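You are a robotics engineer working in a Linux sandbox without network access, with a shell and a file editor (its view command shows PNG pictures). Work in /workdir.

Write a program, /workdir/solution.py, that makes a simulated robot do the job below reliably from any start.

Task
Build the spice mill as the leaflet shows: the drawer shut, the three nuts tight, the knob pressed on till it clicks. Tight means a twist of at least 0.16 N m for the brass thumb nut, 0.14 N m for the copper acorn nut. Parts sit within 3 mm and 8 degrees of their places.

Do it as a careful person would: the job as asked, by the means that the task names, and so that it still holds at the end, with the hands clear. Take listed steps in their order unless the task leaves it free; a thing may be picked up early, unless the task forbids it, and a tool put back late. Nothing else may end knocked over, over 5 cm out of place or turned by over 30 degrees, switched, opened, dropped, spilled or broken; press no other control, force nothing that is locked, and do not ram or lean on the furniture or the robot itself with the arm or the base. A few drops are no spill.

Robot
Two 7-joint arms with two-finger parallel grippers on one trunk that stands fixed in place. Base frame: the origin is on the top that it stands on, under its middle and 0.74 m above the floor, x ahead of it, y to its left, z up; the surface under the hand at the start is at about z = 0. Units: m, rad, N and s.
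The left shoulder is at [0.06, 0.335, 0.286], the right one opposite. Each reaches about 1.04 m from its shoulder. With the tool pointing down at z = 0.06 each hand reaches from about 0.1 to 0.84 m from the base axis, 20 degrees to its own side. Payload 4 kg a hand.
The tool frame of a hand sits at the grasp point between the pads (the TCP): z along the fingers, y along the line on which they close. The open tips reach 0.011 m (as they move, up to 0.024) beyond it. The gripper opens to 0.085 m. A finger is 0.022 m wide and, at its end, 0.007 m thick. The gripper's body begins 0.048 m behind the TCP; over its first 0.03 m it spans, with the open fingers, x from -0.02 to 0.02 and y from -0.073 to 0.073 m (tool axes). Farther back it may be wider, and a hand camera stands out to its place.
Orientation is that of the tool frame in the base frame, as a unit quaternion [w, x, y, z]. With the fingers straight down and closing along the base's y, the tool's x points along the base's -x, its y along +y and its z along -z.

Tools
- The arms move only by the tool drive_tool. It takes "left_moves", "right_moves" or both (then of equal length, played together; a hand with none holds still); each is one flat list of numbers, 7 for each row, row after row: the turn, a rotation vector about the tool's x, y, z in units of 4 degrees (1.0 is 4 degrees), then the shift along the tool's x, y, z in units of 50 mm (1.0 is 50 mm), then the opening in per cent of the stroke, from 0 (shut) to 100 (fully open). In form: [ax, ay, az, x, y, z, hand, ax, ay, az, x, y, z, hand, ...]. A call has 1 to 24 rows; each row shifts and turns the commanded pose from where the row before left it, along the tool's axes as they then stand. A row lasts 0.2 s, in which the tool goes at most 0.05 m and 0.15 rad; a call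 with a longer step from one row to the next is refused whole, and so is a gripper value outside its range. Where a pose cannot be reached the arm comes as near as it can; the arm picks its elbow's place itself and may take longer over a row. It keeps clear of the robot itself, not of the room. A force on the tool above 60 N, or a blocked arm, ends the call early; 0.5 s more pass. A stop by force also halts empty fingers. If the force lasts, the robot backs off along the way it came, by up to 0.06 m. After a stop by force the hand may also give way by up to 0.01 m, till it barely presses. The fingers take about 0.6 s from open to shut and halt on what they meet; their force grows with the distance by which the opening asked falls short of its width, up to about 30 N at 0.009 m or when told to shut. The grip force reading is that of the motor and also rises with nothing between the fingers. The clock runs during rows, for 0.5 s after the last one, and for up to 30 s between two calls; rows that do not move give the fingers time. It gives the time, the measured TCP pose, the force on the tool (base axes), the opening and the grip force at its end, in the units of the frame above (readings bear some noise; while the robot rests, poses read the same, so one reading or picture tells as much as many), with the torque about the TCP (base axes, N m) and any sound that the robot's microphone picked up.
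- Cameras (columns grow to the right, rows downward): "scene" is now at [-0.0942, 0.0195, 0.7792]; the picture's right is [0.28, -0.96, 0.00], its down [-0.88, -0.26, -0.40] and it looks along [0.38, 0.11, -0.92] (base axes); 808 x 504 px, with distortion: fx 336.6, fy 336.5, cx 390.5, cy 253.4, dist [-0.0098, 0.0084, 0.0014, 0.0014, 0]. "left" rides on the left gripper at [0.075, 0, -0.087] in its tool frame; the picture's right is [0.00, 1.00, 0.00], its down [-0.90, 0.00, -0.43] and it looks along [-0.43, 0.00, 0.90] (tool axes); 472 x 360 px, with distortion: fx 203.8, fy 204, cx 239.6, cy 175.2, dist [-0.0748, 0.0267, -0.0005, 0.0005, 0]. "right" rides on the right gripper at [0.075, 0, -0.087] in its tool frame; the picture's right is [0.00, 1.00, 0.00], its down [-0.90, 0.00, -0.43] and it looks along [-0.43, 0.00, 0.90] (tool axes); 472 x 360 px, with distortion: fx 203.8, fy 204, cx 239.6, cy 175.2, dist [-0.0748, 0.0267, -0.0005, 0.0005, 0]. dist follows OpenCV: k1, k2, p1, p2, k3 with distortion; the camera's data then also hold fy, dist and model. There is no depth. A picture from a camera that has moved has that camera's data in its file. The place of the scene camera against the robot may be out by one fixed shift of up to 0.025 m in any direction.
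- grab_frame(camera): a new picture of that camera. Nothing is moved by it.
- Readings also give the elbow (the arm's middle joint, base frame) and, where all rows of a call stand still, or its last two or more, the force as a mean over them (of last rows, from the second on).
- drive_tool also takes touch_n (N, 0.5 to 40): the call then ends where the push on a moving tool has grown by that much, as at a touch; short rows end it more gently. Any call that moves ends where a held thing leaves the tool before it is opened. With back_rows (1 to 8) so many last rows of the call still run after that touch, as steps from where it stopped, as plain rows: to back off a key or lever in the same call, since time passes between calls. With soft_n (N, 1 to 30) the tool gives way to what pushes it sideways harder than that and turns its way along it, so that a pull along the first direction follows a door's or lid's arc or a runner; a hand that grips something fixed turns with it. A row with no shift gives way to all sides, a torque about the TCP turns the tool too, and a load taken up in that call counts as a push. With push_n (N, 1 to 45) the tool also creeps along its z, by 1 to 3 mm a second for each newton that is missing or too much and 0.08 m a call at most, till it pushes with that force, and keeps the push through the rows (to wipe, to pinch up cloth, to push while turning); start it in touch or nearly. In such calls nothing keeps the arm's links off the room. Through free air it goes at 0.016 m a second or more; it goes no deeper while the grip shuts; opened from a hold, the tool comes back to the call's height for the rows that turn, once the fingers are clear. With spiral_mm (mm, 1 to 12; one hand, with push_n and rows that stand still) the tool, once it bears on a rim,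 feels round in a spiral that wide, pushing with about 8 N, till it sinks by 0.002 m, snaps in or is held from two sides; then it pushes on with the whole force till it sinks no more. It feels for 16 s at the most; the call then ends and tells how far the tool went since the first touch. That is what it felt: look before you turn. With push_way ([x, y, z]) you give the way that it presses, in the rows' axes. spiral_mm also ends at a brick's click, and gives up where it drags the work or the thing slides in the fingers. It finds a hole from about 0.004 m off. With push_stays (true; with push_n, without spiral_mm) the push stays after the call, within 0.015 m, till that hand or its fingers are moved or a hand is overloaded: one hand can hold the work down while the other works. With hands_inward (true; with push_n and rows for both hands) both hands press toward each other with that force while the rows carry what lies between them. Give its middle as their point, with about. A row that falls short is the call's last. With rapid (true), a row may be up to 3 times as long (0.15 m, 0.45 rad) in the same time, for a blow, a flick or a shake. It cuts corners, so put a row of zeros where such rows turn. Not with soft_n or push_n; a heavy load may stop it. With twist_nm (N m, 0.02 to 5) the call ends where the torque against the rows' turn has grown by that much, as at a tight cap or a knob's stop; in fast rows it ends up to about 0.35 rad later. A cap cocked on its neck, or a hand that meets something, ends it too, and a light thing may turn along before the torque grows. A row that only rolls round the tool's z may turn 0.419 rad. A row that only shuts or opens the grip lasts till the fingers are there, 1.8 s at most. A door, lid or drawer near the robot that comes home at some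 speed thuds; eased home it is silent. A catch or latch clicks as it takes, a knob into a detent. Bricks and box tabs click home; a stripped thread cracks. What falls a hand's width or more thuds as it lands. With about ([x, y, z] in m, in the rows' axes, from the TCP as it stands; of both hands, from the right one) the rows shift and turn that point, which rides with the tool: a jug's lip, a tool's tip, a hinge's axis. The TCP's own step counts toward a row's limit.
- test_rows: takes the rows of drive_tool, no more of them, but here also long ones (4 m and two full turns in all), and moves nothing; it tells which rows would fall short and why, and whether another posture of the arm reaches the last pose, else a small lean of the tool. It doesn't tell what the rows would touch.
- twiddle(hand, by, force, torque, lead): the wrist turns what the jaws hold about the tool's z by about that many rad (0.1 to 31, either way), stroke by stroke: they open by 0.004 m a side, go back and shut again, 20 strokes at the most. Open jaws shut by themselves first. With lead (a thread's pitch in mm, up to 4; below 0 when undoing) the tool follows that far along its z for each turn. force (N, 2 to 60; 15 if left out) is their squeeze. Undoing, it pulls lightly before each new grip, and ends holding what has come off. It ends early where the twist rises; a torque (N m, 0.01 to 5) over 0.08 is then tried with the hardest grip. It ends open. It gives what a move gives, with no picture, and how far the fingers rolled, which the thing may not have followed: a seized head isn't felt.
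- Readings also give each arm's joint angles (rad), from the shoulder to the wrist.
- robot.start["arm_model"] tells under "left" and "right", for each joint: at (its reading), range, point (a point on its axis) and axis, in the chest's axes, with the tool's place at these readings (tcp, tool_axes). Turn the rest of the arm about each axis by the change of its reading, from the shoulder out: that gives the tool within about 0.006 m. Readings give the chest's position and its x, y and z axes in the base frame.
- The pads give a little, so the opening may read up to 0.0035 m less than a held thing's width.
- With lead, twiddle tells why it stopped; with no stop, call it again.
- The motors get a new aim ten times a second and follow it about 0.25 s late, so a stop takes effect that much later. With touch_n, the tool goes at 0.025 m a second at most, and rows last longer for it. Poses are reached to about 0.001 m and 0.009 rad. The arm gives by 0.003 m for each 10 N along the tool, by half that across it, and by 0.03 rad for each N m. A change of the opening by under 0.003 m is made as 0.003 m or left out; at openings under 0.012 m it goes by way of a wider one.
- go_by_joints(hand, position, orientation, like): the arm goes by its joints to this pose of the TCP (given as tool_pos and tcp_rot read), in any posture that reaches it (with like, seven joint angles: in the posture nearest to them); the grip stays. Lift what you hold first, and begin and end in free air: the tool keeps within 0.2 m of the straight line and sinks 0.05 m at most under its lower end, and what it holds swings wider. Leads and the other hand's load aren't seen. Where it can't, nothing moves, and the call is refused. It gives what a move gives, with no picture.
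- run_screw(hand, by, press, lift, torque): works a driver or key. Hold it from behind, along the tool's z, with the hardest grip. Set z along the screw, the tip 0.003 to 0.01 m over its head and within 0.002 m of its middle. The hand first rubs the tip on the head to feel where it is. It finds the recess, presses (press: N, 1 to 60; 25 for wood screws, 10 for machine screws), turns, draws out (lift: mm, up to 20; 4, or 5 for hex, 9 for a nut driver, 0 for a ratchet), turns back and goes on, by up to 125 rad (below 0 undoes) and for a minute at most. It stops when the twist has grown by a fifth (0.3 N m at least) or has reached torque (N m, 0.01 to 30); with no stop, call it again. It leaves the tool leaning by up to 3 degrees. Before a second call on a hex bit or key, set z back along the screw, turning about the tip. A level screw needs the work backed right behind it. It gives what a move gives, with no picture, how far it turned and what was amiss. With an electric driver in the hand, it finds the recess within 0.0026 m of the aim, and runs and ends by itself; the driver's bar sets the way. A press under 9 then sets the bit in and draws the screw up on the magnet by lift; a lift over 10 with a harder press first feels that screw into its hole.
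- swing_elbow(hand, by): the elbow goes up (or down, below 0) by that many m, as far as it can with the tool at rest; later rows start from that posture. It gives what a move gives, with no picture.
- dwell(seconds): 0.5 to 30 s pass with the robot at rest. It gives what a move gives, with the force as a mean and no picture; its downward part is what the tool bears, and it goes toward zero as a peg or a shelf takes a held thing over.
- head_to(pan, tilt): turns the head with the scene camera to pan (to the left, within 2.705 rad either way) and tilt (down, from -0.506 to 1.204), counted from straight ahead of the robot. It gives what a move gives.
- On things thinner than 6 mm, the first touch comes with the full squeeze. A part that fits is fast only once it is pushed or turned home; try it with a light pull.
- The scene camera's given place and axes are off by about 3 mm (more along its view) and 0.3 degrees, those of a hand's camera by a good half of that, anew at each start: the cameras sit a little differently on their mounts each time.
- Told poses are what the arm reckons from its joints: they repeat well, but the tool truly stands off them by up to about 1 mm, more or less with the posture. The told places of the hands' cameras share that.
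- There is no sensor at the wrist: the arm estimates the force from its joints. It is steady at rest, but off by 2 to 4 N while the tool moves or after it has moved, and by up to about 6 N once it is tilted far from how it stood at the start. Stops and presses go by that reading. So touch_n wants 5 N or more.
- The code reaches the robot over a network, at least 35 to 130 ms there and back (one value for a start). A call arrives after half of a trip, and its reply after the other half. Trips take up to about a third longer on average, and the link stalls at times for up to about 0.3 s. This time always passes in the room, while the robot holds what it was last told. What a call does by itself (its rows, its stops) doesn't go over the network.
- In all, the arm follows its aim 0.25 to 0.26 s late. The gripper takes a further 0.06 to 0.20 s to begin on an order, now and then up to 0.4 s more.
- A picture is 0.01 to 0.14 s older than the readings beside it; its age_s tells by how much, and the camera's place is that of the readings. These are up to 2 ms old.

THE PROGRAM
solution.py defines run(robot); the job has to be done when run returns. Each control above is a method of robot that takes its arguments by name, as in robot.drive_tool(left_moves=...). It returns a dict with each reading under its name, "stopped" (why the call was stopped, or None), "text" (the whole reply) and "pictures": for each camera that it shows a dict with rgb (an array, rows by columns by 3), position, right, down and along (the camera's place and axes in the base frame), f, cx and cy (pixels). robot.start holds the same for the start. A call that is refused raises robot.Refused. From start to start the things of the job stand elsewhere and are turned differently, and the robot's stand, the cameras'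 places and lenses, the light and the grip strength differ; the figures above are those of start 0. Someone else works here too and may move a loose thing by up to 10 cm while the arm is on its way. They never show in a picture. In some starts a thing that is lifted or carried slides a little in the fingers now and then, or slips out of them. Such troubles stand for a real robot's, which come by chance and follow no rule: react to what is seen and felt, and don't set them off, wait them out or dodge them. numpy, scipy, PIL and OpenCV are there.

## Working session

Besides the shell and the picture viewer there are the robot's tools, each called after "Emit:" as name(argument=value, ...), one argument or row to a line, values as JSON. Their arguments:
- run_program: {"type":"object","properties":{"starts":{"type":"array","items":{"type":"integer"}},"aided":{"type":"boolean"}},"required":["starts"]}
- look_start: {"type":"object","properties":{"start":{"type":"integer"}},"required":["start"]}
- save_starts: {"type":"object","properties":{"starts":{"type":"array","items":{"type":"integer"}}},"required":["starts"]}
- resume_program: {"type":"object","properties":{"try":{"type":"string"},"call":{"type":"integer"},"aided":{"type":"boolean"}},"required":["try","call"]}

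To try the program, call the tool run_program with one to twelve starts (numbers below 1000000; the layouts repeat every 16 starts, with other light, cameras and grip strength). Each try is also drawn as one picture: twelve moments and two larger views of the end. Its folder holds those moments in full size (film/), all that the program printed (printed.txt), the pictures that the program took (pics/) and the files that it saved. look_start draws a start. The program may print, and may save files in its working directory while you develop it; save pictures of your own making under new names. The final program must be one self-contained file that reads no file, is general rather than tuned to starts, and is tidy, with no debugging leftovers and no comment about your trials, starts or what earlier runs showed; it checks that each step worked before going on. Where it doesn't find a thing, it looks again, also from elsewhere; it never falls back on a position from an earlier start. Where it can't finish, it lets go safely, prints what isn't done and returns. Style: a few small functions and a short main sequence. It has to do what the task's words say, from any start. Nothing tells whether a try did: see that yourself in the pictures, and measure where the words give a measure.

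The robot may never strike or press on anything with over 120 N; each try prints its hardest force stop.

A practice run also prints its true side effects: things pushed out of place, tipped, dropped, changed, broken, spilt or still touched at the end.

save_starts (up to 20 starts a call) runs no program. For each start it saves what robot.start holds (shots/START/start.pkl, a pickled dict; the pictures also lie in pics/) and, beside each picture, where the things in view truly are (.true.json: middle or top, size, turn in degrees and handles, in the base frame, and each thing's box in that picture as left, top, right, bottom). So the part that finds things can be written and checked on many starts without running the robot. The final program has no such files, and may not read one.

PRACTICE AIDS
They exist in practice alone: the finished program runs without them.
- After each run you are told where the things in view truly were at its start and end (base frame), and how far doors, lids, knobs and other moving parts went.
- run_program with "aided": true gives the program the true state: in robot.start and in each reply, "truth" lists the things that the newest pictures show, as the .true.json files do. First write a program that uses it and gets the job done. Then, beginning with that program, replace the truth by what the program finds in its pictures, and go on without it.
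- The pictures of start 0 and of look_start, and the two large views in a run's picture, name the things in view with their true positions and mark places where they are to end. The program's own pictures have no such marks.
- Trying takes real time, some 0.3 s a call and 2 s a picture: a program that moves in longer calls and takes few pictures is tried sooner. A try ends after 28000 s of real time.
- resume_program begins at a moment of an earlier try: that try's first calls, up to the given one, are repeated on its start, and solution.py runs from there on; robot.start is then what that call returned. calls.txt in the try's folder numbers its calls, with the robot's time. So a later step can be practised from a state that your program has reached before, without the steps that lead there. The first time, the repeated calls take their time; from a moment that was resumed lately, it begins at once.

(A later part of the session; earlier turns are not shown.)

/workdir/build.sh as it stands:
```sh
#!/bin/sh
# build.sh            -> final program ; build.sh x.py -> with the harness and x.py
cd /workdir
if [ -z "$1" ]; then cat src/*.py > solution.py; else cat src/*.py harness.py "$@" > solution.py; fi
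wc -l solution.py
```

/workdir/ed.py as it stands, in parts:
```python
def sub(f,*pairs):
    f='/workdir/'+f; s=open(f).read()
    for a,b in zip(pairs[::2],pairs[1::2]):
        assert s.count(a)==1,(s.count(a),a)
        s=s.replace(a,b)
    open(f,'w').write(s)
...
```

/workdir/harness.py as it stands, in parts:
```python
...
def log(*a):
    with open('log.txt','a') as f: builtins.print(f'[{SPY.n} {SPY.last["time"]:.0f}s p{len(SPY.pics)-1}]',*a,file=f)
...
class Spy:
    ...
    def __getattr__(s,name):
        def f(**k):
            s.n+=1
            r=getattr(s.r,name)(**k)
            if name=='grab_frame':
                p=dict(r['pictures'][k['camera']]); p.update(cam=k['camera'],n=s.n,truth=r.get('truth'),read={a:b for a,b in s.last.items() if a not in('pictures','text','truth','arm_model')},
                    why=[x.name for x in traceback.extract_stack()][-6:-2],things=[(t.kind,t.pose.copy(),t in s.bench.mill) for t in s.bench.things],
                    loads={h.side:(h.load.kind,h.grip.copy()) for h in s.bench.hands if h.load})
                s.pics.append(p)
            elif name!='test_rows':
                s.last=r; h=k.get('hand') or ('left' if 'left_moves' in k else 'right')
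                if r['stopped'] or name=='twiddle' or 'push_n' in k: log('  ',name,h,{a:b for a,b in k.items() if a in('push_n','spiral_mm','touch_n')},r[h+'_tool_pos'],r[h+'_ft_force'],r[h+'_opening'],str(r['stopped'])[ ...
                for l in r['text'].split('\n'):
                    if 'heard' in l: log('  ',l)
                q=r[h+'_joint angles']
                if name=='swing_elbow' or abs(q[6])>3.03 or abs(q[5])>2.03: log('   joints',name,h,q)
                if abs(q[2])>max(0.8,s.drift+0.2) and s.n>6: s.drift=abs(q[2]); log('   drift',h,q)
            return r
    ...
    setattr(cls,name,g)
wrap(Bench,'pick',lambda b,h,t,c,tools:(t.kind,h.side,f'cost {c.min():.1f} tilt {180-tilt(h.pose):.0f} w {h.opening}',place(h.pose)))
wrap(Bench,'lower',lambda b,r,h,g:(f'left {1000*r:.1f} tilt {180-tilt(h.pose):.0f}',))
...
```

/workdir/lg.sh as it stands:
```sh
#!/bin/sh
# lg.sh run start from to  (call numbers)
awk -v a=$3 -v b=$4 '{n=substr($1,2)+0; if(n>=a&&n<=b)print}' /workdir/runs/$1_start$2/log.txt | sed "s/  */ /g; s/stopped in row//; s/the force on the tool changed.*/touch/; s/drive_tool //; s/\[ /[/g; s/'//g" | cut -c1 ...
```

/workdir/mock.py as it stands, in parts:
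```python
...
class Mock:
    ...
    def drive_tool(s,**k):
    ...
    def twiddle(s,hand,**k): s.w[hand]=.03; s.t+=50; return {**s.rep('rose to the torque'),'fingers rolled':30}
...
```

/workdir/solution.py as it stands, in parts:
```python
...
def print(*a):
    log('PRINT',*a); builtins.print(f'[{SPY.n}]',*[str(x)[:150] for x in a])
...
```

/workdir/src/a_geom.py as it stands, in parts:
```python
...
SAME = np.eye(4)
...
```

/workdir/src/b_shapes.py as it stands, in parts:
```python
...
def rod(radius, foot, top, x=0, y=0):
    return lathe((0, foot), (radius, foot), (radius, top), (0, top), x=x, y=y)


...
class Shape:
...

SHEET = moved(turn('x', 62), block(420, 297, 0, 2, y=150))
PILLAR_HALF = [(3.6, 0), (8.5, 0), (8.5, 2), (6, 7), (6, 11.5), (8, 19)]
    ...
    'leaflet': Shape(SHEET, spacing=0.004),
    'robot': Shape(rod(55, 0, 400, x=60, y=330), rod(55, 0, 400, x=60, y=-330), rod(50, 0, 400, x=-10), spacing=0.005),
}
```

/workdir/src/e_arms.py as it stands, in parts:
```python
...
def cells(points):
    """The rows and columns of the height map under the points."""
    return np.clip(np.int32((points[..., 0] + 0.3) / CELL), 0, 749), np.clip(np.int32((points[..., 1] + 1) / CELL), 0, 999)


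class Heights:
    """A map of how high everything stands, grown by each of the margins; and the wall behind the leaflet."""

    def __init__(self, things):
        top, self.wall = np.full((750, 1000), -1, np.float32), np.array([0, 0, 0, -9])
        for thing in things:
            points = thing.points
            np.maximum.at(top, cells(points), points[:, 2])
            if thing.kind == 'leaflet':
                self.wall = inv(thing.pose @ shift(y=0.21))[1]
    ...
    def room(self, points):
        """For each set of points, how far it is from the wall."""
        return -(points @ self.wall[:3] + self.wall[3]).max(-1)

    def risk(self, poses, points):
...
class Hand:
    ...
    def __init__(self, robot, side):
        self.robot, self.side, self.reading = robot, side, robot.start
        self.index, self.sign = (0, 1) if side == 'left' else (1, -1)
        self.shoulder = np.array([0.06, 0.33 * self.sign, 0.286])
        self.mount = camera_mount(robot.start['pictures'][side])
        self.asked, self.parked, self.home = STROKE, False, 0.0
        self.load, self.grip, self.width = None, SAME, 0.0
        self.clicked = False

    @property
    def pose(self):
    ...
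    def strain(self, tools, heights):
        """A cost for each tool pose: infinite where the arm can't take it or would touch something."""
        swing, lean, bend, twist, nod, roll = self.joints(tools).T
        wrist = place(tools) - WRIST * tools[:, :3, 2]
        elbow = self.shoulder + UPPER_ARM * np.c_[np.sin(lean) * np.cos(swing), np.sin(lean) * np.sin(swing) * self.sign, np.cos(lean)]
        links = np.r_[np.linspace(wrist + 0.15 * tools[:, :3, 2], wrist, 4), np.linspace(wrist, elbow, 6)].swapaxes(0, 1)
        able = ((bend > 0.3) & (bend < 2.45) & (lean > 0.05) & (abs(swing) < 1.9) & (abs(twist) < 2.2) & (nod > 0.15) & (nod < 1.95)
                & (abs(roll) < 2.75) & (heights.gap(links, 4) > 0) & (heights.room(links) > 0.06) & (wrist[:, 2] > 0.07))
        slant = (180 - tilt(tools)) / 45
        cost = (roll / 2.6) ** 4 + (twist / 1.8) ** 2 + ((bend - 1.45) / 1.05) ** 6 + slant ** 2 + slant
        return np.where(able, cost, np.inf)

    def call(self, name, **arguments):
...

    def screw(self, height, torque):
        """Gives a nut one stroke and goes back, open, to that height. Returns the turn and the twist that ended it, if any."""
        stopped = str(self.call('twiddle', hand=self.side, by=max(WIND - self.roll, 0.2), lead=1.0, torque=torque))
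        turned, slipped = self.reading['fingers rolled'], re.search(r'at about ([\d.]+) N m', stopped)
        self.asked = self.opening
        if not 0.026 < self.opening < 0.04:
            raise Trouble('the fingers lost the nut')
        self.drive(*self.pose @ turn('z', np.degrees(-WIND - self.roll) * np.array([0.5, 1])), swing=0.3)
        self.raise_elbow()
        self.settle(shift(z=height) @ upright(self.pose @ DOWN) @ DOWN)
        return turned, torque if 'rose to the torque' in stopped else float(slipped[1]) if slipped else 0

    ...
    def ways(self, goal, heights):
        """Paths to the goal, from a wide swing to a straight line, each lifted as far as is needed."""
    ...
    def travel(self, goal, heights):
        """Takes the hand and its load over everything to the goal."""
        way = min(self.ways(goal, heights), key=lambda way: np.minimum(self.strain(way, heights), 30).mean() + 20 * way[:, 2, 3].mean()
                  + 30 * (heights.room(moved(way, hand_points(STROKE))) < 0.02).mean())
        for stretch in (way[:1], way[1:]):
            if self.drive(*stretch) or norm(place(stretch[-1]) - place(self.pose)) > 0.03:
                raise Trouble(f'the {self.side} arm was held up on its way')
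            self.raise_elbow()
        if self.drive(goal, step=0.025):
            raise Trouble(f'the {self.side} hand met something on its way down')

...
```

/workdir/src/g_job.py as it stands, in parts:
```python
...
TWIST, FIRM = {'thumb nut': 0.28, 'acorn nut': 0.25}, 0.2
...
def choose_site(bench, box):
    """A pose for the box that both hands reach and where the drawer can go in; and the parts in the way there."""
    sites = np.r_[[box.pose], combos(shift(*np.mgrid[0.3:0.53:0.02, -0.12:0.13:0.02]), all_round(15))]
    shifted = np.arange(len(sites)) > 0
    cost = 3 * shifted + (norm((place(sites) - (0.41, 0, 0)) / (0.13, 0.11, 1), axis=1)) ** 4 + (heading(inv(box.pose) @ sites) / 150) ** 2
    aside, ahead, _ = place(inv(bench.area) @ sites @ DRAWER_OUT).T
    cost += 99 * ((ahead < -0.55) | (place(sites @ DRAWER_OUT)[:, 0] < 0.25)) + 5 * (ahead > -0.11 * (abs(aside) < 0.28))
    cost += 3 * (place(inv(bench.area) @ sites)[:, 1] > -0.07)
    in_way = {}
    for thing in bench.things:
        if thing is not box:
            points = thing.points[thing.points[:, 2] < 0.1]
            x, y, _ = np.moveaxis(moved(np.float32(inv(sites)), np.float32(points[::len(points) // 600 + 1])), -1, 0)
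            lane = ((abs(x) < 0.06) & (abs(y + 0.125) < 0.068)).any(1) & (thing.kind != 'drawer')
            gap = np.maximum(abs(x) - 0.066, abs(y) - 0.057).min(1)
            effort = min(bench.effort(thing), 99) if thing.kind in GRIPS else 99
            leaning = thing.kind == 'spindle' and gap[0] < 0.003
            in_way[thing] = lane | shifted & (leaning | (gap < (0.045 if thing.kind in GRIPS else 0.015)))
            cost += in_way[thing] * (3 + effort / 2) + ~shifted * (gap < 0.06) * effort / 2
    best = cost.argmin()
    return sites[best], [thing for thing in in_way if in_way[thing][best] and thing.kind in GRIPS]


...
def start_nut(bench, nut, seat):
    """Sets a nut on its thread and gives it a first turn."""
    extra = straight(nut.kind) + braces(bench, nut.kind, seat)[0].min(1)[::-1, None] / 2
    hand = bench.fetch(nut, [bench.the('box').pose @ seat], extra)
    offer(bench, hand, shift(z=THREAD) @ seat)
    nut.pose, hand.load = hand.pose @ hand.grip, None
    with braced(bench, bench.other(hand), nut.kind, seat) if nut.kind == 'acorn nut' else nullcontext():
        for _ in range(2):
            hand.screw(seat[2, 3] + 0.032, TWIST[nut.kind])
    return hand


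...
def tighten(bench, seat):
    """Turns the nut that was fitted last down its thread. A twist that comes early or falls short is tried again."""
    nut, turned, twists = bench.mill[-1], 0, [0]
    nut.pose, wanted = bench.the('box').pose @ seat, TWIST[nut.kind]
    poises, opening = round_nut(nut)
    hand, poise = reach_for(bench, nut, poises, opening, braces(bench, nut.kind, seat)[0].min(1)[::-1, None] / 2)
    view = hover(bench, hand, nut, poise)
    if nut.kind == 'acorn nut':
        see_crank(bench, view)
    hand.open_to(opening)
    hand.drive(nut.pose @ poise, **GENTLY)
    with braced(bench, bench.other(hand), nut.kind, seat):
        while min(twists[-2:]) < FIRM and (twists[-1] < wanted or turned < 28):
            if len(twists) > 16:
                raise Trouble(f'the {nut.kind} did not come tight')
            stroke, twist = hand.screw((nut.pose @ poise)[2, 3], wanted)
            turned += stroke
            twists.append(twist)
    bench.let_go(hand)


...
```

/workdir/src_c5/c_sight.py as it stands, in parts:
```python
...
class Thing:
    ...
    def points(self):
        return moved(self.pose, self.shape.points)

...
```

```bash
cd /workdir && cp -r src src_c6 && cat ed.py rs.py | head -60 && cat > p1.py <<'E'
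from ed import *
sub('e_arms', '''    """A map of how high everything stands, grown by each of the margins; and the wall behind the leaflet."""''',
 '''    """A map of how high everything stands, grown by each of the margins; and what can't be passed over."""''',
 '''            points = thing.points
            np.maximum.at(top, cells(points), points[:, 2])
''','''            if thing.kind != 'robot':
                np.maximum.at(top, cells(thing.points), thing.points[:, 2])
''',
 '''        """For each set of points, how far it is from the wall."""
        return -(points @ self.wall[:3] + self.wall[3]).max(-1)
''','''        """For each set of points, how far it is from the wall behind the leaflet and from the robot's posts."""
        posts = [np.hypot(points[..., 0] - x / 1000, points[..., 1] - y / 1000) - 0.045 for x, y in POSTS]
        return np.min([-(points @ self.wall[:3] + self.wall[3]), *posts], (0, -1))
''',
 '''        self.clicked = False
''','''        self.clicked = False
        self.aim, self.misses = SAME, []  # where it last went, and where this step has gone wrong before
''',
 '''        return np.where(able, cost, np.inf)
''','''        cost += sum(3 * (norm((tools - miss) * (2, 2, 2, 8), axis=(1, 2)) < 1.5) for miss in self.misses)
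        return np.where(able, cost, np.inf)
''',
 '''        way = min(self.ways(goal''','''        self.aim = goal
        way = min(self.ways(goal''',
 'def screw(self, height, torque):','def screw(self, height, torque, force):',
 'lead=1.0, torque=torque))','lead=1.0, torque=torque, force=force))')
sub('b_shapes', "    'robot': Shape(rod(55, 0, 400, x=60, y=330), rod(55, 0, 400, x=60, y=-330), rod(50, 0, 400, x=-10), spacing=0.005),",
 "    'robot': Shape(*[rod(55, 0, 400, x, y) for x, y in POSTS], spacing=0.005),",
 "SHEET = moved","POSTS = [(60, 330), (60, -330), (-10, 0)]\nSHEET = moved")
sub('g_job','hand.screw(seat[2, 3] + 0.032, TWIST[nut.kind])','hand.screw(seat[2, 3] + 0.032, TWIST[nut.kind], 15)',
 'hand.screw((nut.pose @ poise)[2, 3], wanted)','hand.screw((nut.pose @ poise)[2, 3], wanted, 60)')
E
python p1.py && python - <<'E'
s=open('/workdir/harness.py').read()
s=s.replace("""                for l in r['text'].split""","""                if name=='twiddle' and 'truth' in r:
                    s.n+=1; T=s.r.grab_frame(camera=h)['truth']; N=[x for x in T if 'nut' in x['name']]
                    if N: x=min(N,key=lambda x:norm(np.subtract(x['centre'],r[h+'_tool_pos']))); log('   true nut',x['yaw'],x['centre'][2],[(y['name'][-5:],y['yaw']) for y in T if y['name'][-3:] in('box','ank')],r[h+'_grasp_force'],r[h+'_torque'])
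                for l in r['text'].split""")
s=s.replace("w {h.opening}'","w {h.opening} F {h.reading[h.side+\"_grasp_force\"]}'")
open('/workdir/harness.py','w').write(s)
E
python rs.py 028_start20 'second thumb nut tight' 1 1
```

```text
def sub(f,*pairs):
    f='/workdir/'+f; s=open(f).read()
    for a,b in zip(pairs[::2],pairs[1::2]):
        assert s.count(a)==1,(s.count(a),a)
        s=s.replace(a,b)
    open(f,'w').write(s)
def between(f,a,b,new):
    """replace from the start of a up to (not including) b"""
    f='/workdir/'+f; s=open(f).read(); assert s.count(a)==1,(s.count(a),a)
    i=s.index(a); j=s.index(b,i+1) if b else len(s)
    open(f,'w').write(s[:i]+new+s[j:])
"""rs.py RUNDIR 'first step' nsteps [attempts] : solution.py that resumes at that step"""
import sys,pickle,os
d=pickle.load(open(f'runs/{sys.argv[1]}/log.pkl','rb')); n,things,hands=d['marks'][sys.argv[2]]
open('x1.py','w').write(f'''
MOUNTS={ {h:m.tolist() for h,m in d['mounts'].items()} }
def camera_mount(p): return np.array(MOUNTS[p])
_init2=Bench.__init__
def init2(self,robot):
    robot.start=dict(robot.start,pictures={{'left':'left','right':'right'}}); SPY.n={n}
    _init2(self,robot); self.fixed=[]
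    for k,p,g in {things}: getattr(self,g).append(Thing(k,np.array(p)))
    for h,s in zip(self.hands,{[tuple(map(float,h)) for h in hands]}): h.parked,h.home,h.asked=bool(s[0]),s[1],s[2]
Bench.__init__=init2
i=[s[0] for s in STEPS].index({sys.argv[2]!r}); STEPS=STEPS[i:i+{sys.argv[3]}]
''')
os.system('./build.sh x1.py')
if len(sys.argv)>4:
    s=open('solution.py').read().replace('for again in range(6)',f'for again in range({sys.argv[4]})'); open('solution.py','w').write(s)
print('call',n)
1565 solution.py
call 719Traceback (most recent call last):
  File "/workdir/p1.py", line 2, in <module>
    sub('e_arms', '''    """A map of how high everything stands, grown by each of the margins; and the wall behind the leaflet."""''',
    ~~~^^^^^^^^^^^^^^^^^^^^^^^^^^^^^^^^^^^^^^^^^^^^^^^^^^^^^^^^^^^^^^^^^^^^^^^^^^^^^^^^^^^^^^^^^^^^^^^^^^^^^^^^^^^^^^^^^^^^^^^^^^^^^^^
     '''    """A map of how high everything stands, grown by each of the margins; and what can't be passed over."""''',
     ^^^^^^^^^^^^^^^^^^^^^^^^^^^^^^^^^^^^^^^^^^^^^^^^^^^^^^^^^^^^^^^^^^^^^^^^^^^^^^^^^^^^^^^^^^^^^^^^^^^^^^^^^^^^^^^^^^
    ...<21 lines>...
     'def screw(self, height, torque):','def screw(self, height, torque, force):',
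     ^^^^^^^^^^^^^^^^^^^^^^^^^^^^^^^^^^^^^^^^^^^^^^^^^^^^^^^^^^^^^^^^^^^^^^^^^^^^^
     'lead=1.0, torque=torque))','lead=1.0, torque=torque, force=force))')
     ^^^^^^^^^^^^^^^^^^^^^^^^^^^^^^^^^^^^^^^^^^^^^^^^^^^^^^^^^^^^^^^^^^^^^
  File "/workdir/ed.py", line 2, in sub
    f='/workdir/'+f; s=open(f).read()
                       ~~~~^^^
FileNotFoundError: [Errno 2] No such file or directory: '/workdir/e_arms'
```

```bash
cd /workdir && sed -i "s#f='/workdir/'+f;#f='/workdir/'+(f if '.' in f else 'src/'+f+'.py');#" ed.py && python p1.py && python - <<'E'
s=open('/workdir/harness.py').read()
s=s.replace("""                for l in r['text'].split""","""                if name=='twiddle' and 'truth' in r:
                    s.n+=1; T=s.r.grab_frame(camera=h)['truth']; N=[x for x in T if 'nut' in x['name']]
                    if N: x=min(N,key=lambda x:norm(np.subtract(x['centre'],r[h+'_tool_pos']))); log('   true nut',x['yaw'],x['centre'][2],[(y['name'][-5:],y['yaw']) for y in T if y['name'][-3:] in('box','ank')],r[h+'_torque'][2])
                for l in r['text'].split""")
s=s.replace("w {h.opening}'","w {h.opening} F {h.reading[h.side+\"_grasp_force\"]}'")
open('/workdir/harness.py','w').write(s)
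E
python rs.py 028_start20 'second thumb nut tight' 1 1
```

```text
1573 solution.py
call 719
```

Emit:
resume_program(
  try="028_start20",
  call=719,
  aided=true,
)

```text
start 20: the program ran to its end; ended at 1612 s after 91 calls; force stops 0; side effects: none; picture: runs/029_start20/film.png
truly, at the start (base frame, m): wooden mill box middle [0.213, -0.017, 0.064], turned -168.0 degrees; small wooden drawer middle [0.371, 0.27, 0.02], turned -76.0 degrees; steel burr spindle middle [0.297, 0.019, 0.047], turned -127.0 degrees; iron burr ring middle [0.167, 0.311, 0.011], turned 100.0 degrees; brass hopper middle [0.394, 0.437, 0.019], turned -4.0 degrees; brass bridge bar middle [0.36, -0.202, 0.022], turned -92.0 degrees; copper pillar middle [0.474, 0.183, 0.02], turned -101.0 degrees; copper pillar middle [0.247, 0.117, 0.02], turned 68.0 degrees; steel crank middle [0.489, -0.01, 0.012], turned 41.0 degrees; brass thumb nut middle [0.263, -0.289, 0.008], turned 109.0 degrees; brass thumb nut middle [0.348, 0.139, 0.008], turned -51.0 degrees; copper acorn nut middle [0.384, 0.024, 0.012], turned -102.0 degrees; black crank knob middle [0.189, -0.21, 0.016], turned -10.0 degrees; leaflet middle [0.662, 0.064, 0.133], turned -97.0 degrees; wooden parts board middle [0.408, -0.216, 0.011], turned -92.0 degrees
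truly, at the end (base frame, m): wooden mill box middle [0.317, -0.002, 0.064], turned 135.0 degrees; small wooden drawer middle [0.33, 0.012, 0.028], turned 135.0 degrees; steel burr spindle middle [0.316, -0.002, 0.102], turned -62.0 degrees; iron burr ring middle [0.316, -0.002, 0.071], turned -173.0 degrees; brass hopper middle [0.316, -0.002, 0.094], turned 6.0 degrees; brass bridge bar middle [0.316, -0.002, 0.117], turned -45.0 degrees; copper pillar middle [0.351, -0.037, 0.092], turned -121.0 degrees; copper pillar middle [0.281, 0.033, 0.092], turned 120.0 degrees; steel crank middle [0.489, -0.01, 0.012], turned 41.0 degrees; brass thumb nut middle [0.352, -0.037, 0.128], turned -164.0 degrees; brass thumb nut middle [0.281, 0.033, 0.128], turned 22.0 degrees; copper acorn nut middle [0.399, -0.055, 0.012], turned -118.0 degrees; black crank knob middle [0.189, -0.21, 0.016], turned -10.0 degrees
```

```bash
cd /workdir; ./lg.sh 029 20 0 2000 250 | grep -v "swing_elbow\|drift" | sed 's/the twist at the wrist//; s/twiddle left {}//'
```

```text
[719 1341s p-1] STEP second thumb nut tight
[723 1348s p0] see_mill 0.36 err [-0.5 -0.6 -0.7] yaw 0.1
[731 1368s p0] right {touch_n: 6} [0.3288, -0.0858, 0.0947] [1.9, 3.1, 0.3] 0.0  5 (right hand): touch
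[732 1370s p0] right {push_n: 14} [0.329, -0.0856, 0.0945] [1.1, -1.2, 16.7] 0.0 None 
[733 1378s p0]  [0.3519, -0.0375, 0.1484] [-0.4, 0.0, 1.5] 0.0344 None 1.798 2 1.424 
[734 1378s p0] true nut 108.0 0.133 [(l box, 135.0), (crank, 41.0)] 0.01
[738 1394s p0]  [0.3521, -0.0375, 0.1494] [-1.1, -1.3, 0.9] 0.0349 None 3.299 2 1.314 
[739 1394s p0] true nut -81.0 0.132 [(l box, 135.0), (crank, 41.0)] 0.11
[743 1408s p0]  [0.352, -0.0371, 0.1493] [0.2, -0.7, 0.8] 0.0349 None 2.793 2 1.21 
[744 1408s p0] true nut 120.0 0.132 [(l box, 135.0), (crank, 41.0)] 0.0
[746 1420s p0]  [0.3519, -0.0375, 0.1487] [-0.5, 0.5, 1.6] 0.0344 None 3.054 2 1.196 
[747 1420s p0] true nut -55.0 0.131 [(l box, 135.0), (crank, 41.0)] 0.19
[751 1435s p0]  [0.3522, -0.0371, 0.149] [0.2, 0.3, 0.5] 0.0344 None 3.089 2 1.239 
[752 1435s p0] true nut 128.0 0.131 [(l box, 135.0), (crank, 41.0)] 0.0
[758 1451s p0]  [0.3524, -0.0367, 0.1493] [-0.9, -0.1, 0.3] 0.0344 None 3.002 2 1.243 
[759 1451s p0] true nut -44.0 0.13 [(l box, 135.0), (crank, 41.0)] 0.05
[762 1464s p0]  [0.3511, -0.0381, 0.1492] [-0.8, 0.1, 0.6] 0.0344 None 3.019 2 1.215 
[763 1464s p0] true nut 143.0 0.13 [(l box, 135.0), (crank, 41.0)] 0.18
[765 1476s p0]  [0.3527, -0.0363, 0.1492] [-1.0, -0.6, -0.5] 0.0349 None 3.089 2 1.244 
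[766 1476s p0] true nut -34.0 0.13 [(l box, 135.0), (crank, 41.0)] 0.02
[768 1489s p0]  [0.3508, -0.0383, 0.1487] [-0.9, 0.0, 0.2] 0.0351 None 3.002 2 1.246 
[769 1489s p0] true nut 154.0 0.129 [(l box, 135.0), (crank, 41.0)] -0.03
[775 1504s p0]  [0.3537, -0.0354, 0.1493] [-0.3, 0.2, 0.7] 0.0349 None 3.019 2 1.234 
[776 1504s p0] true nut -19.0 0.129 [(l box, 135.0), (crank, 41.0)] 0.09
[778 1528s p0]  [0.352, -0.0368, 0.1487] [-1.1, -1.2, 0.3] 0.0349 None 2.967 3 0.597 
[779 1528s p0] true nut -163.0 0.128 [(l box, 135.0), (crank, 41.0)] 0.03
[784 1547s p0]  [0.3508, -0.0377, 0.1497] [-0.8, -0.7, -0.6] 0.0351 None 3.211 2 1.185 
[785 1547s p0] true nut -163.0 0.128 [(l box, 135.0), (crank, 41.0)] 0.05
[788 1562s p0]  [0.3517, -0.0372, 0.1492] [-0.4, 0.1, 1.5] 0.034 None 2.967 2 1.213 
[789 1562s p0] true nut -164.0 0.128 [(l box, 135.0), (crank, 41.0)] 0.11
[791 1582s p0]  [0.3523, -0.0375, 0.1489] [-0.5, -1.1, 0.8] 0.0344  rose to the torque asked for 1.047 3 -0.272 
[792 1582s p0] true nut -164.0 0.128 [(l box, 135.0), (crank, 41.0)] 0.09
[810 1612s p0] END cpu 3.974204821
```

```bash
cd /workdir && grep -n "twiddle" runs/029_start20/calls.txt | tail -2; cat > x2.py <<'E'

def run(robot):
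    H='left'
    def nut():
        r=robot.grab_frame(camera=H); T=r['truth']
        x=min([x for x in T if 'nut' in x['name']],key=lambda x:norm(np.subtract(x['centre'],(.352,-.037,.13))))
        return x['yaw']-[y['yaw'] for y in T if y['name'][-3:]=='box'][0]
    def roll(a,o,n=None,still=0):
        n=n or int(abs(a)/.3)+1
        return robot.drive_tool(left_moves=[0,0,np.degrees(a)/4/n,0,0,0,o]*n+[0,0,0,0,0,0,o]*still)
    def back(r): return roll(-1.0-r[H+'_joint angles'][6],40)
    def tw(by,**k):
        r=robot.twiddle(hand=H,by=by,**k); print('tw',by,k,r['stopped'],r['fingers rolled'],r['strokes'],r[H+'_tool_pos'][2],'->',nut()); back(r); return r
    def own(a,n):
        m=[roll(0,0)]; m+=[roll(a,0,n)]; m+=[roll(0,0,still=2)]; m+=[roll(0,40)]
        print('own',a,n,[x[H+'_torque'][2] for x in m],m[1][H+'_grasp_force'],'->',nut()); back(m[-1])
    print(nut()); back(robot.start)
    tw(-0.6,force=60)
    own(0.15,3)
    for f in (2,5,10,15,20,30,60): tw(0.7,force=f)
    for a,n in ((.5,10),(.5,10),(.5,3),(1,20),(1.2,3)): own(a,n)
    for i in range(2): tw(1.5,force=15,torque=0.6)
    tw(-0.9,force=60)
    for i in range(2): r=tw(2,force=15,torque=0.6)
    tw(-0.9,force=60)
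    for i in range(2): r=tw(2,force=60,torque=0.6,lead=0.1)
    print(r['text'][-600:])
    tw(-0.5,force=60)
    for i in range(10): own(0.09,3)
E
cat src/*.py x2.py > solution.py
```

```text
788:788 1562.4 s twiddle
791:791 1581.6 s twiddle
```

Emit:
resume_program(
  try="029_start20",
  call=792,
  aided=true,
)

```text
start 20: the program ran to its end; ended at 1931 s after 149 calls; force stops 0; side effects: ml box is still touched; picture: runs/030_start20/film.png
truly, at the start (base frame, m): wooden mill box middle [0.213, -0.017, 0.064], turned -168.0 degrees; small wooden drawer middle [0.371, 0.27, 0.02], turned -76.0 degrees; steel burr spindle middle [0.297, 0.019, 0.047], turned -127.0 degrees; iron burr ring middle [0.167, 0.311, 0.011], turned 100.0 degrees; brass hopper middle [0.394, 0.437, 0.019], turned -4.0 degrees; brass bridge bar middle [0.36, -0.202, 0.022], turned -92.0 degrees; copper pillar middle [0.474, 0.183, 0.02], turned -101.0 degrees; copper pillar middle [0.247, 0.117, 0.02], turned 68.0 degrees; steel crank middle [0.489, -0.01, 0.012], turned 41.0 degrees; brass thumb nut middle [0.263, -0.289, 0.008], turned 109.0 degrees; brass thumb nut middle [0.348, 0.139, 0.008], turned -51.0 degrees; copper acorn nut middle [0.384, 0.024, 0.012], turned -102.0 degrees; black crank knob middle [0.189, -0.21, 0.016], turned -10.0 degrees; leaflet middle [0.662, 0.064, 0.133], turned -97.0 degrees; wooden parts board middle [0.408, -0.216, 0.011], turned -92.0 degrees
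truly, at the end (base frame, m): wooden mill box middle [0.317, -0.001, 0.064], turned 135.0 degrees; small wooden drawer middle [0.331, 0.013, 0.027], turned 135.0 degrees; steel burr spindle middle [0.316, -0.002, 0.102], turned -62.0 degrees; iron burr ring middle [0.316, -0.002, 0.071], turned -173.0 degrees; brass hopper middle [0.317, -0.002, 0.093], turned 6.0 degrees; brass bridge bar middle [0.316, -0.002, 0.117], turned -45.0 degrees; copper pillar middle [0.351, -0.036, 0.092], turned -121.0 degrees; copper pillar middle [0.282, 0.033, 0.092], turned 120.0 degrees; steel crank middle [0.489, -0.01, 0.012], turned 41.0 degrees; brass thumb nut middle [0.352, -0.037, 0.128], turned -167.0 degrees; brass thumb nut middle [0.281, 0.034, 0.128], turned 22.0 degrees; copper acorn nut middle [0.399, -0.055, 0.012], turned -118.0 degrees; black crank knob middle [0.189, -0.21, 0.016], turned -10.0 degrees; wooden parts board middle [0.408, -0.216, 0.011], turned -92.0 degrees; leaflet middle [0.662, 0.064, 0.133], turned -97.0 degrees
0
tw 0.7 {'force': 5} None 0.698 3 0.1501 -> -299.0
tw 0.7 {'force': 10} None 0.681 2 0.1502 -> -299.0
tw 0.7 {'force': 15} None 0.698 3 0.15 -> -299.0
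tw 0.7 {'force': 20} None 0.698 3 0.1501 -> -299.0
tw 0.7 {'force': 30} it turns too hard, or the strokes slip, at about 0.34 N m 0.017 2 0.15 -> -299.0
tw 0.7 {'force': 60} it turns too hard, or the strokes slip, at about 0.29 N m 0.262 2 0.1501 -> -299.0
own 0.5 10 [0.11, 0.25, 0.07, 0.09] 23.5 -> -299.0
own 0.5 10 [-0.02, 0.25, 0.1, 0.13] 23.6 -> -300.0
own 0.5 3 [-0.01, 0.09, 0.11, 0.01] 24.0 -> -300.0
own 1 20 [0.13, 0.36, 0.2, 0.11] 23.8 -> -300.0
own 1.2 3 [0.13, 0.26, 0.22, 0.07] 23.6 -> -300.0
tw 1.5 {'force': 15, 'torque': 0.6} None 1.501 2 0.1496 -> -301.0
tw 1.5 {'force': 15, 'torque': 0.6} None 1.501 3 0.1494 -> -301.0
tw -0.9 {'force': 60} it turns too hard, or the strokes slip, at about 0.38 N m -0.017 2 0.1495 -> -301.0
tw 2 {'force': 15, 'torque': 0.6} None 2.007 2 0.1496 -> -301.0
tw 2 {'force': 15, 'torque': 0.6} None 2.007 2 0.1494 -> -302.0
tw -0.9 {'force': 60} it turns too hard, or the strokes slip, at about 0.20 N m -0.419 2 0.1497 -> -301.0
tw 2 {'force': 60, 'torque': 0.6, 'lead': 0.1} None 2.007 2 0.1497 -> -302.0
tw 2 {'force': 60, 'torque': 0.6, 'lead': 0.1} None 2.007 2 0.1496 -> -302.0
99, 0.813]
left_elbow: [0.182, 0.1561, 0.6488]
right_tool_pos: [0.3289, -0.0845, 0.0945]
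right_tcp_rot: [-0.283, 0.703, -0.538, -0.369]
right_ft_force: [1.6, 3.5, 13.4]
right_mean force: [1.26, 3.13, 13.58]
right_still pressing with: 14
right_torque: [0.3, 0.24, 0.45]
right_opening: 0.0
right_grasp_force: 14.0
right_joint angles: [-0.075, 0.794, -0.094, 2.234, -1.203, 0.939, -0.159]
right_elbow: [0.3581, -0.3581, 0.5809]
chest position: [0.0001, 0.0001, 0.2858]
chest axes: [[1.0, 0.0, 0.0002], [0.0, 1.0, 0.0], [-0.0002, 0.0, 1.0]]
head pan, tilt: [0.241, 0.958]
fingers rolled: 2.007
strokes: 2
tw -0.5 {'force': 60} it turns too hard, or the strokes slip, at about 0.32 N m -0.14 2 0.1499 -> -302.0
own 0.09 3 [0.06, 0.21, 0.11, 0.1] 24.1 -> -302.0
own 0.09 3 [-0.01, 0.12, 0.11, 0.01] 23.7 -> -302.0
own 0.09 3 [0.02, 0.22, 0.12, 0.1] 23.8 -> -302.0
own 0.09 3 [0.06, 0.3, 0.3, 0.2] 23.6 -> -302.0
own 0.09 3 [0.13, 0.34, 0.24, 0.17] 23.8 -> -302.0
own 0.09 3 [0.01, 0.16, 0.05, 0.05] 24.0 -> -302.0
own 0.09 3 [0.01, 0.08, 0.04, -0.03] 23.0 -> -302.0
own 0.09 3 [-0.06, -0.01, -0.04, -0.08] 23.9 -> -302.0
own 0.09 3 [0.01, 0.2, 0.17, 0.08] 23.8 -> -302.0
own 0.09 3 [0.0, 0.11, 0.08, 0.0] 24.2 -> -302.0
```

```bash
cd /workdir && python - <<'E'
s=open('x2.py').read()
s=s[:s.index("    print(nut()); back(robot.start)")]+'''    print(nut()); back(robot.start)
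    tw(1.8,force=10)
    for f in (2,2,2,4,6,9,12,15,18,22,30,60): tw(0.5,force=f)
    for o in (40,0):
        for x in (.04,.08,.12,.16,.2) if o else (.2,.25,.3,.35,.4,.45):
            out=[]
            for i in range(4):
                roll(0,o); r=robot.drive_tool(left_moves=[0,0,2,0,0,0,o]*6,twist_nm=x); out.append(int(bool(r['stopped']))); back(roll(0,40))
            print('twist',o,x,out,nut())
'''
open('x2.py','w').write(s)
E
cat src/*.py x2.py > solution.py
```

```text
(no output)
```

Emit:
resume_program(
  try="029_start20",
  call=776,
  aided=true,
)

```text
start 20: the program ran to its end; ended at 1931 s after 228 calls; force stops 0; side effects: ml box is still touched; picture: runs/031_start20/film.png
truly, at the start (base frame, m): wooden mill box middle [0.213, -0.017, 0.064], turned -168.0 degrees; small wooden drawer middle [0.371, 0.27, 0.02], turned -76.0 degrees; steel burr spindle middle [0.297, 0.019, 0.047], turned -127.0 degrees; iron burr ring middle [0.167, 0.311, 0.011], turned 100.0 degrees; brass hopper middle [0.394, 0.437, 0.019], turned -4.0 degrees; brass bridge bar middle [0.36, -0.202, 0.022], turned -92.0 degrees; copper pillar middle [0.474, 0.183, 0.02], turned -101.0 degrees; copper pillar middle [0.247, 0.117, 0.02], turned 68.0 degrees; steel crank middle [0.489, -0.01, 0.012], turned 41.0 degrees; brass thumb nut middle [0.263, -0.289, 0.008], turned 109.0 degrees; brass thumb nut middle [0.348, 0.139, 0.008], turned -51.0 degrees; copper acorn nut middle [0.384, 0.024, 0.012], turned -102.0 degrees; black crank knob middle [0.189, -0.21, 0.016], turned -10.0 degrees; leaflet middle [0.662, 0.064, 0.133], turned -97.0 degrees; wooden parts board middle [0.408, -0.216, 0.011], turned -92.0 degrees
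truly, at the end (base frame, m): wooden mill box middle [0.317, -0.001, 0.064], turned 135.0 degrees; small wooden drawer middle [0.331, 0.013, 0.027], turned 135.0 degrees; steel burr spindle middle [0.316, -0.002, 0.102], turned -62.0 degrees; iron burr ring middle [0.316, -0.002, 0.071], turned -173.0 degrees; brass hopper middle [0.315, -0.002, 0.093], turned 7.0 degrees; brass bridge bar middle [0.316, -0.002, 0.117], turned -45.0 degrees; copper pillar middle [0.351, -0.037, 0.092], turned -121.0 degrees; copper pillar middle [0.282, 0.033, 0.092], turned 120.0 degrees; steel crank middle [0.489, -0.01, 0.012], turned 41.0 degrees; brass thumb nut middle [0.352, -0.037, 0.128], turned -159.0 degrees; brass thumb nut middle [0.281, 0.034, 0.128], turned 22.0 degrees; copper acorn nut middle [0.399, -0.055, 0.012], turned -118.0 degrees; black crank knob middle [0.189, -0.21, 0.016], turned -10.0 degrees; wooden parts board middle [0.408, -0.216, 0.011], turned -92.0 degrees; leaflet middle [0.662, 0.064, 0.133], turned -97.0 degrees
-154.0
tw 1.8 {'force': 10} None 1.798 2 0.1495 -> -257.0
tw 0.5 {'force': 2} None 0.506 1 0.1496 -> -286.0
tw 0.5 {'force': 2} None 0.506 3 0.1496 -> -290.0
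tw 0.5 {'force': 2} None 0.506 3 0.1499 -> -292.0
tw 0.5 {'force': 4} None 0.506 3 0.1498 -> -292.0
tw 0.5 {'force': 6} None 0.506 3 0.1496 -> -291.0
tw 0.5 {'force': 9} None 0.506 3 0.1495 -> -291.0
tw 0.5 {'force': 12} None 0.506 3 0.1494 -> -290.0
tw 0.5 {'force': 15} None 0.506 3 0.1495 -> -290.0
tw 0.5 {'force': 18} None 0.506 2 0.1495 -> -291.0
tw 0.5 {'force': 22} None 0.506 3 0.1496 -> -291.0
tw 0.5 {'force': 30} None 0.506 2 0.1501 -> -291.0
tw 0.5 {'force': 60} None 0.506 1 0.1499 -> -291.0
twist 40 0.04 [0, 0, 1, 0] -291.0
twist 40 0.08 [0, 0, 0, 0] -291.0
twist 40 0.12 [0, 1, 0, 0] -291.0
twist 40 0.16 [0, 0, 0, 0] -291.0
twist 40 0.2 [0, 0, 0, 0] -291.0
twist 0 0.2 [1, 1, 1, 1] -291.0
twist 0 0.25 [1, 1, 1, 1] -291.0
twist 0 0.3 [1, 0, 0, 0] -292.0
twist 0 0.35 [0, 0, 0, 0] -292.0
twist 0 0.4 [0, 0, 0, 0] -293.0
twist 0 0.45 [0, 0, 0, 0] -294.0
```

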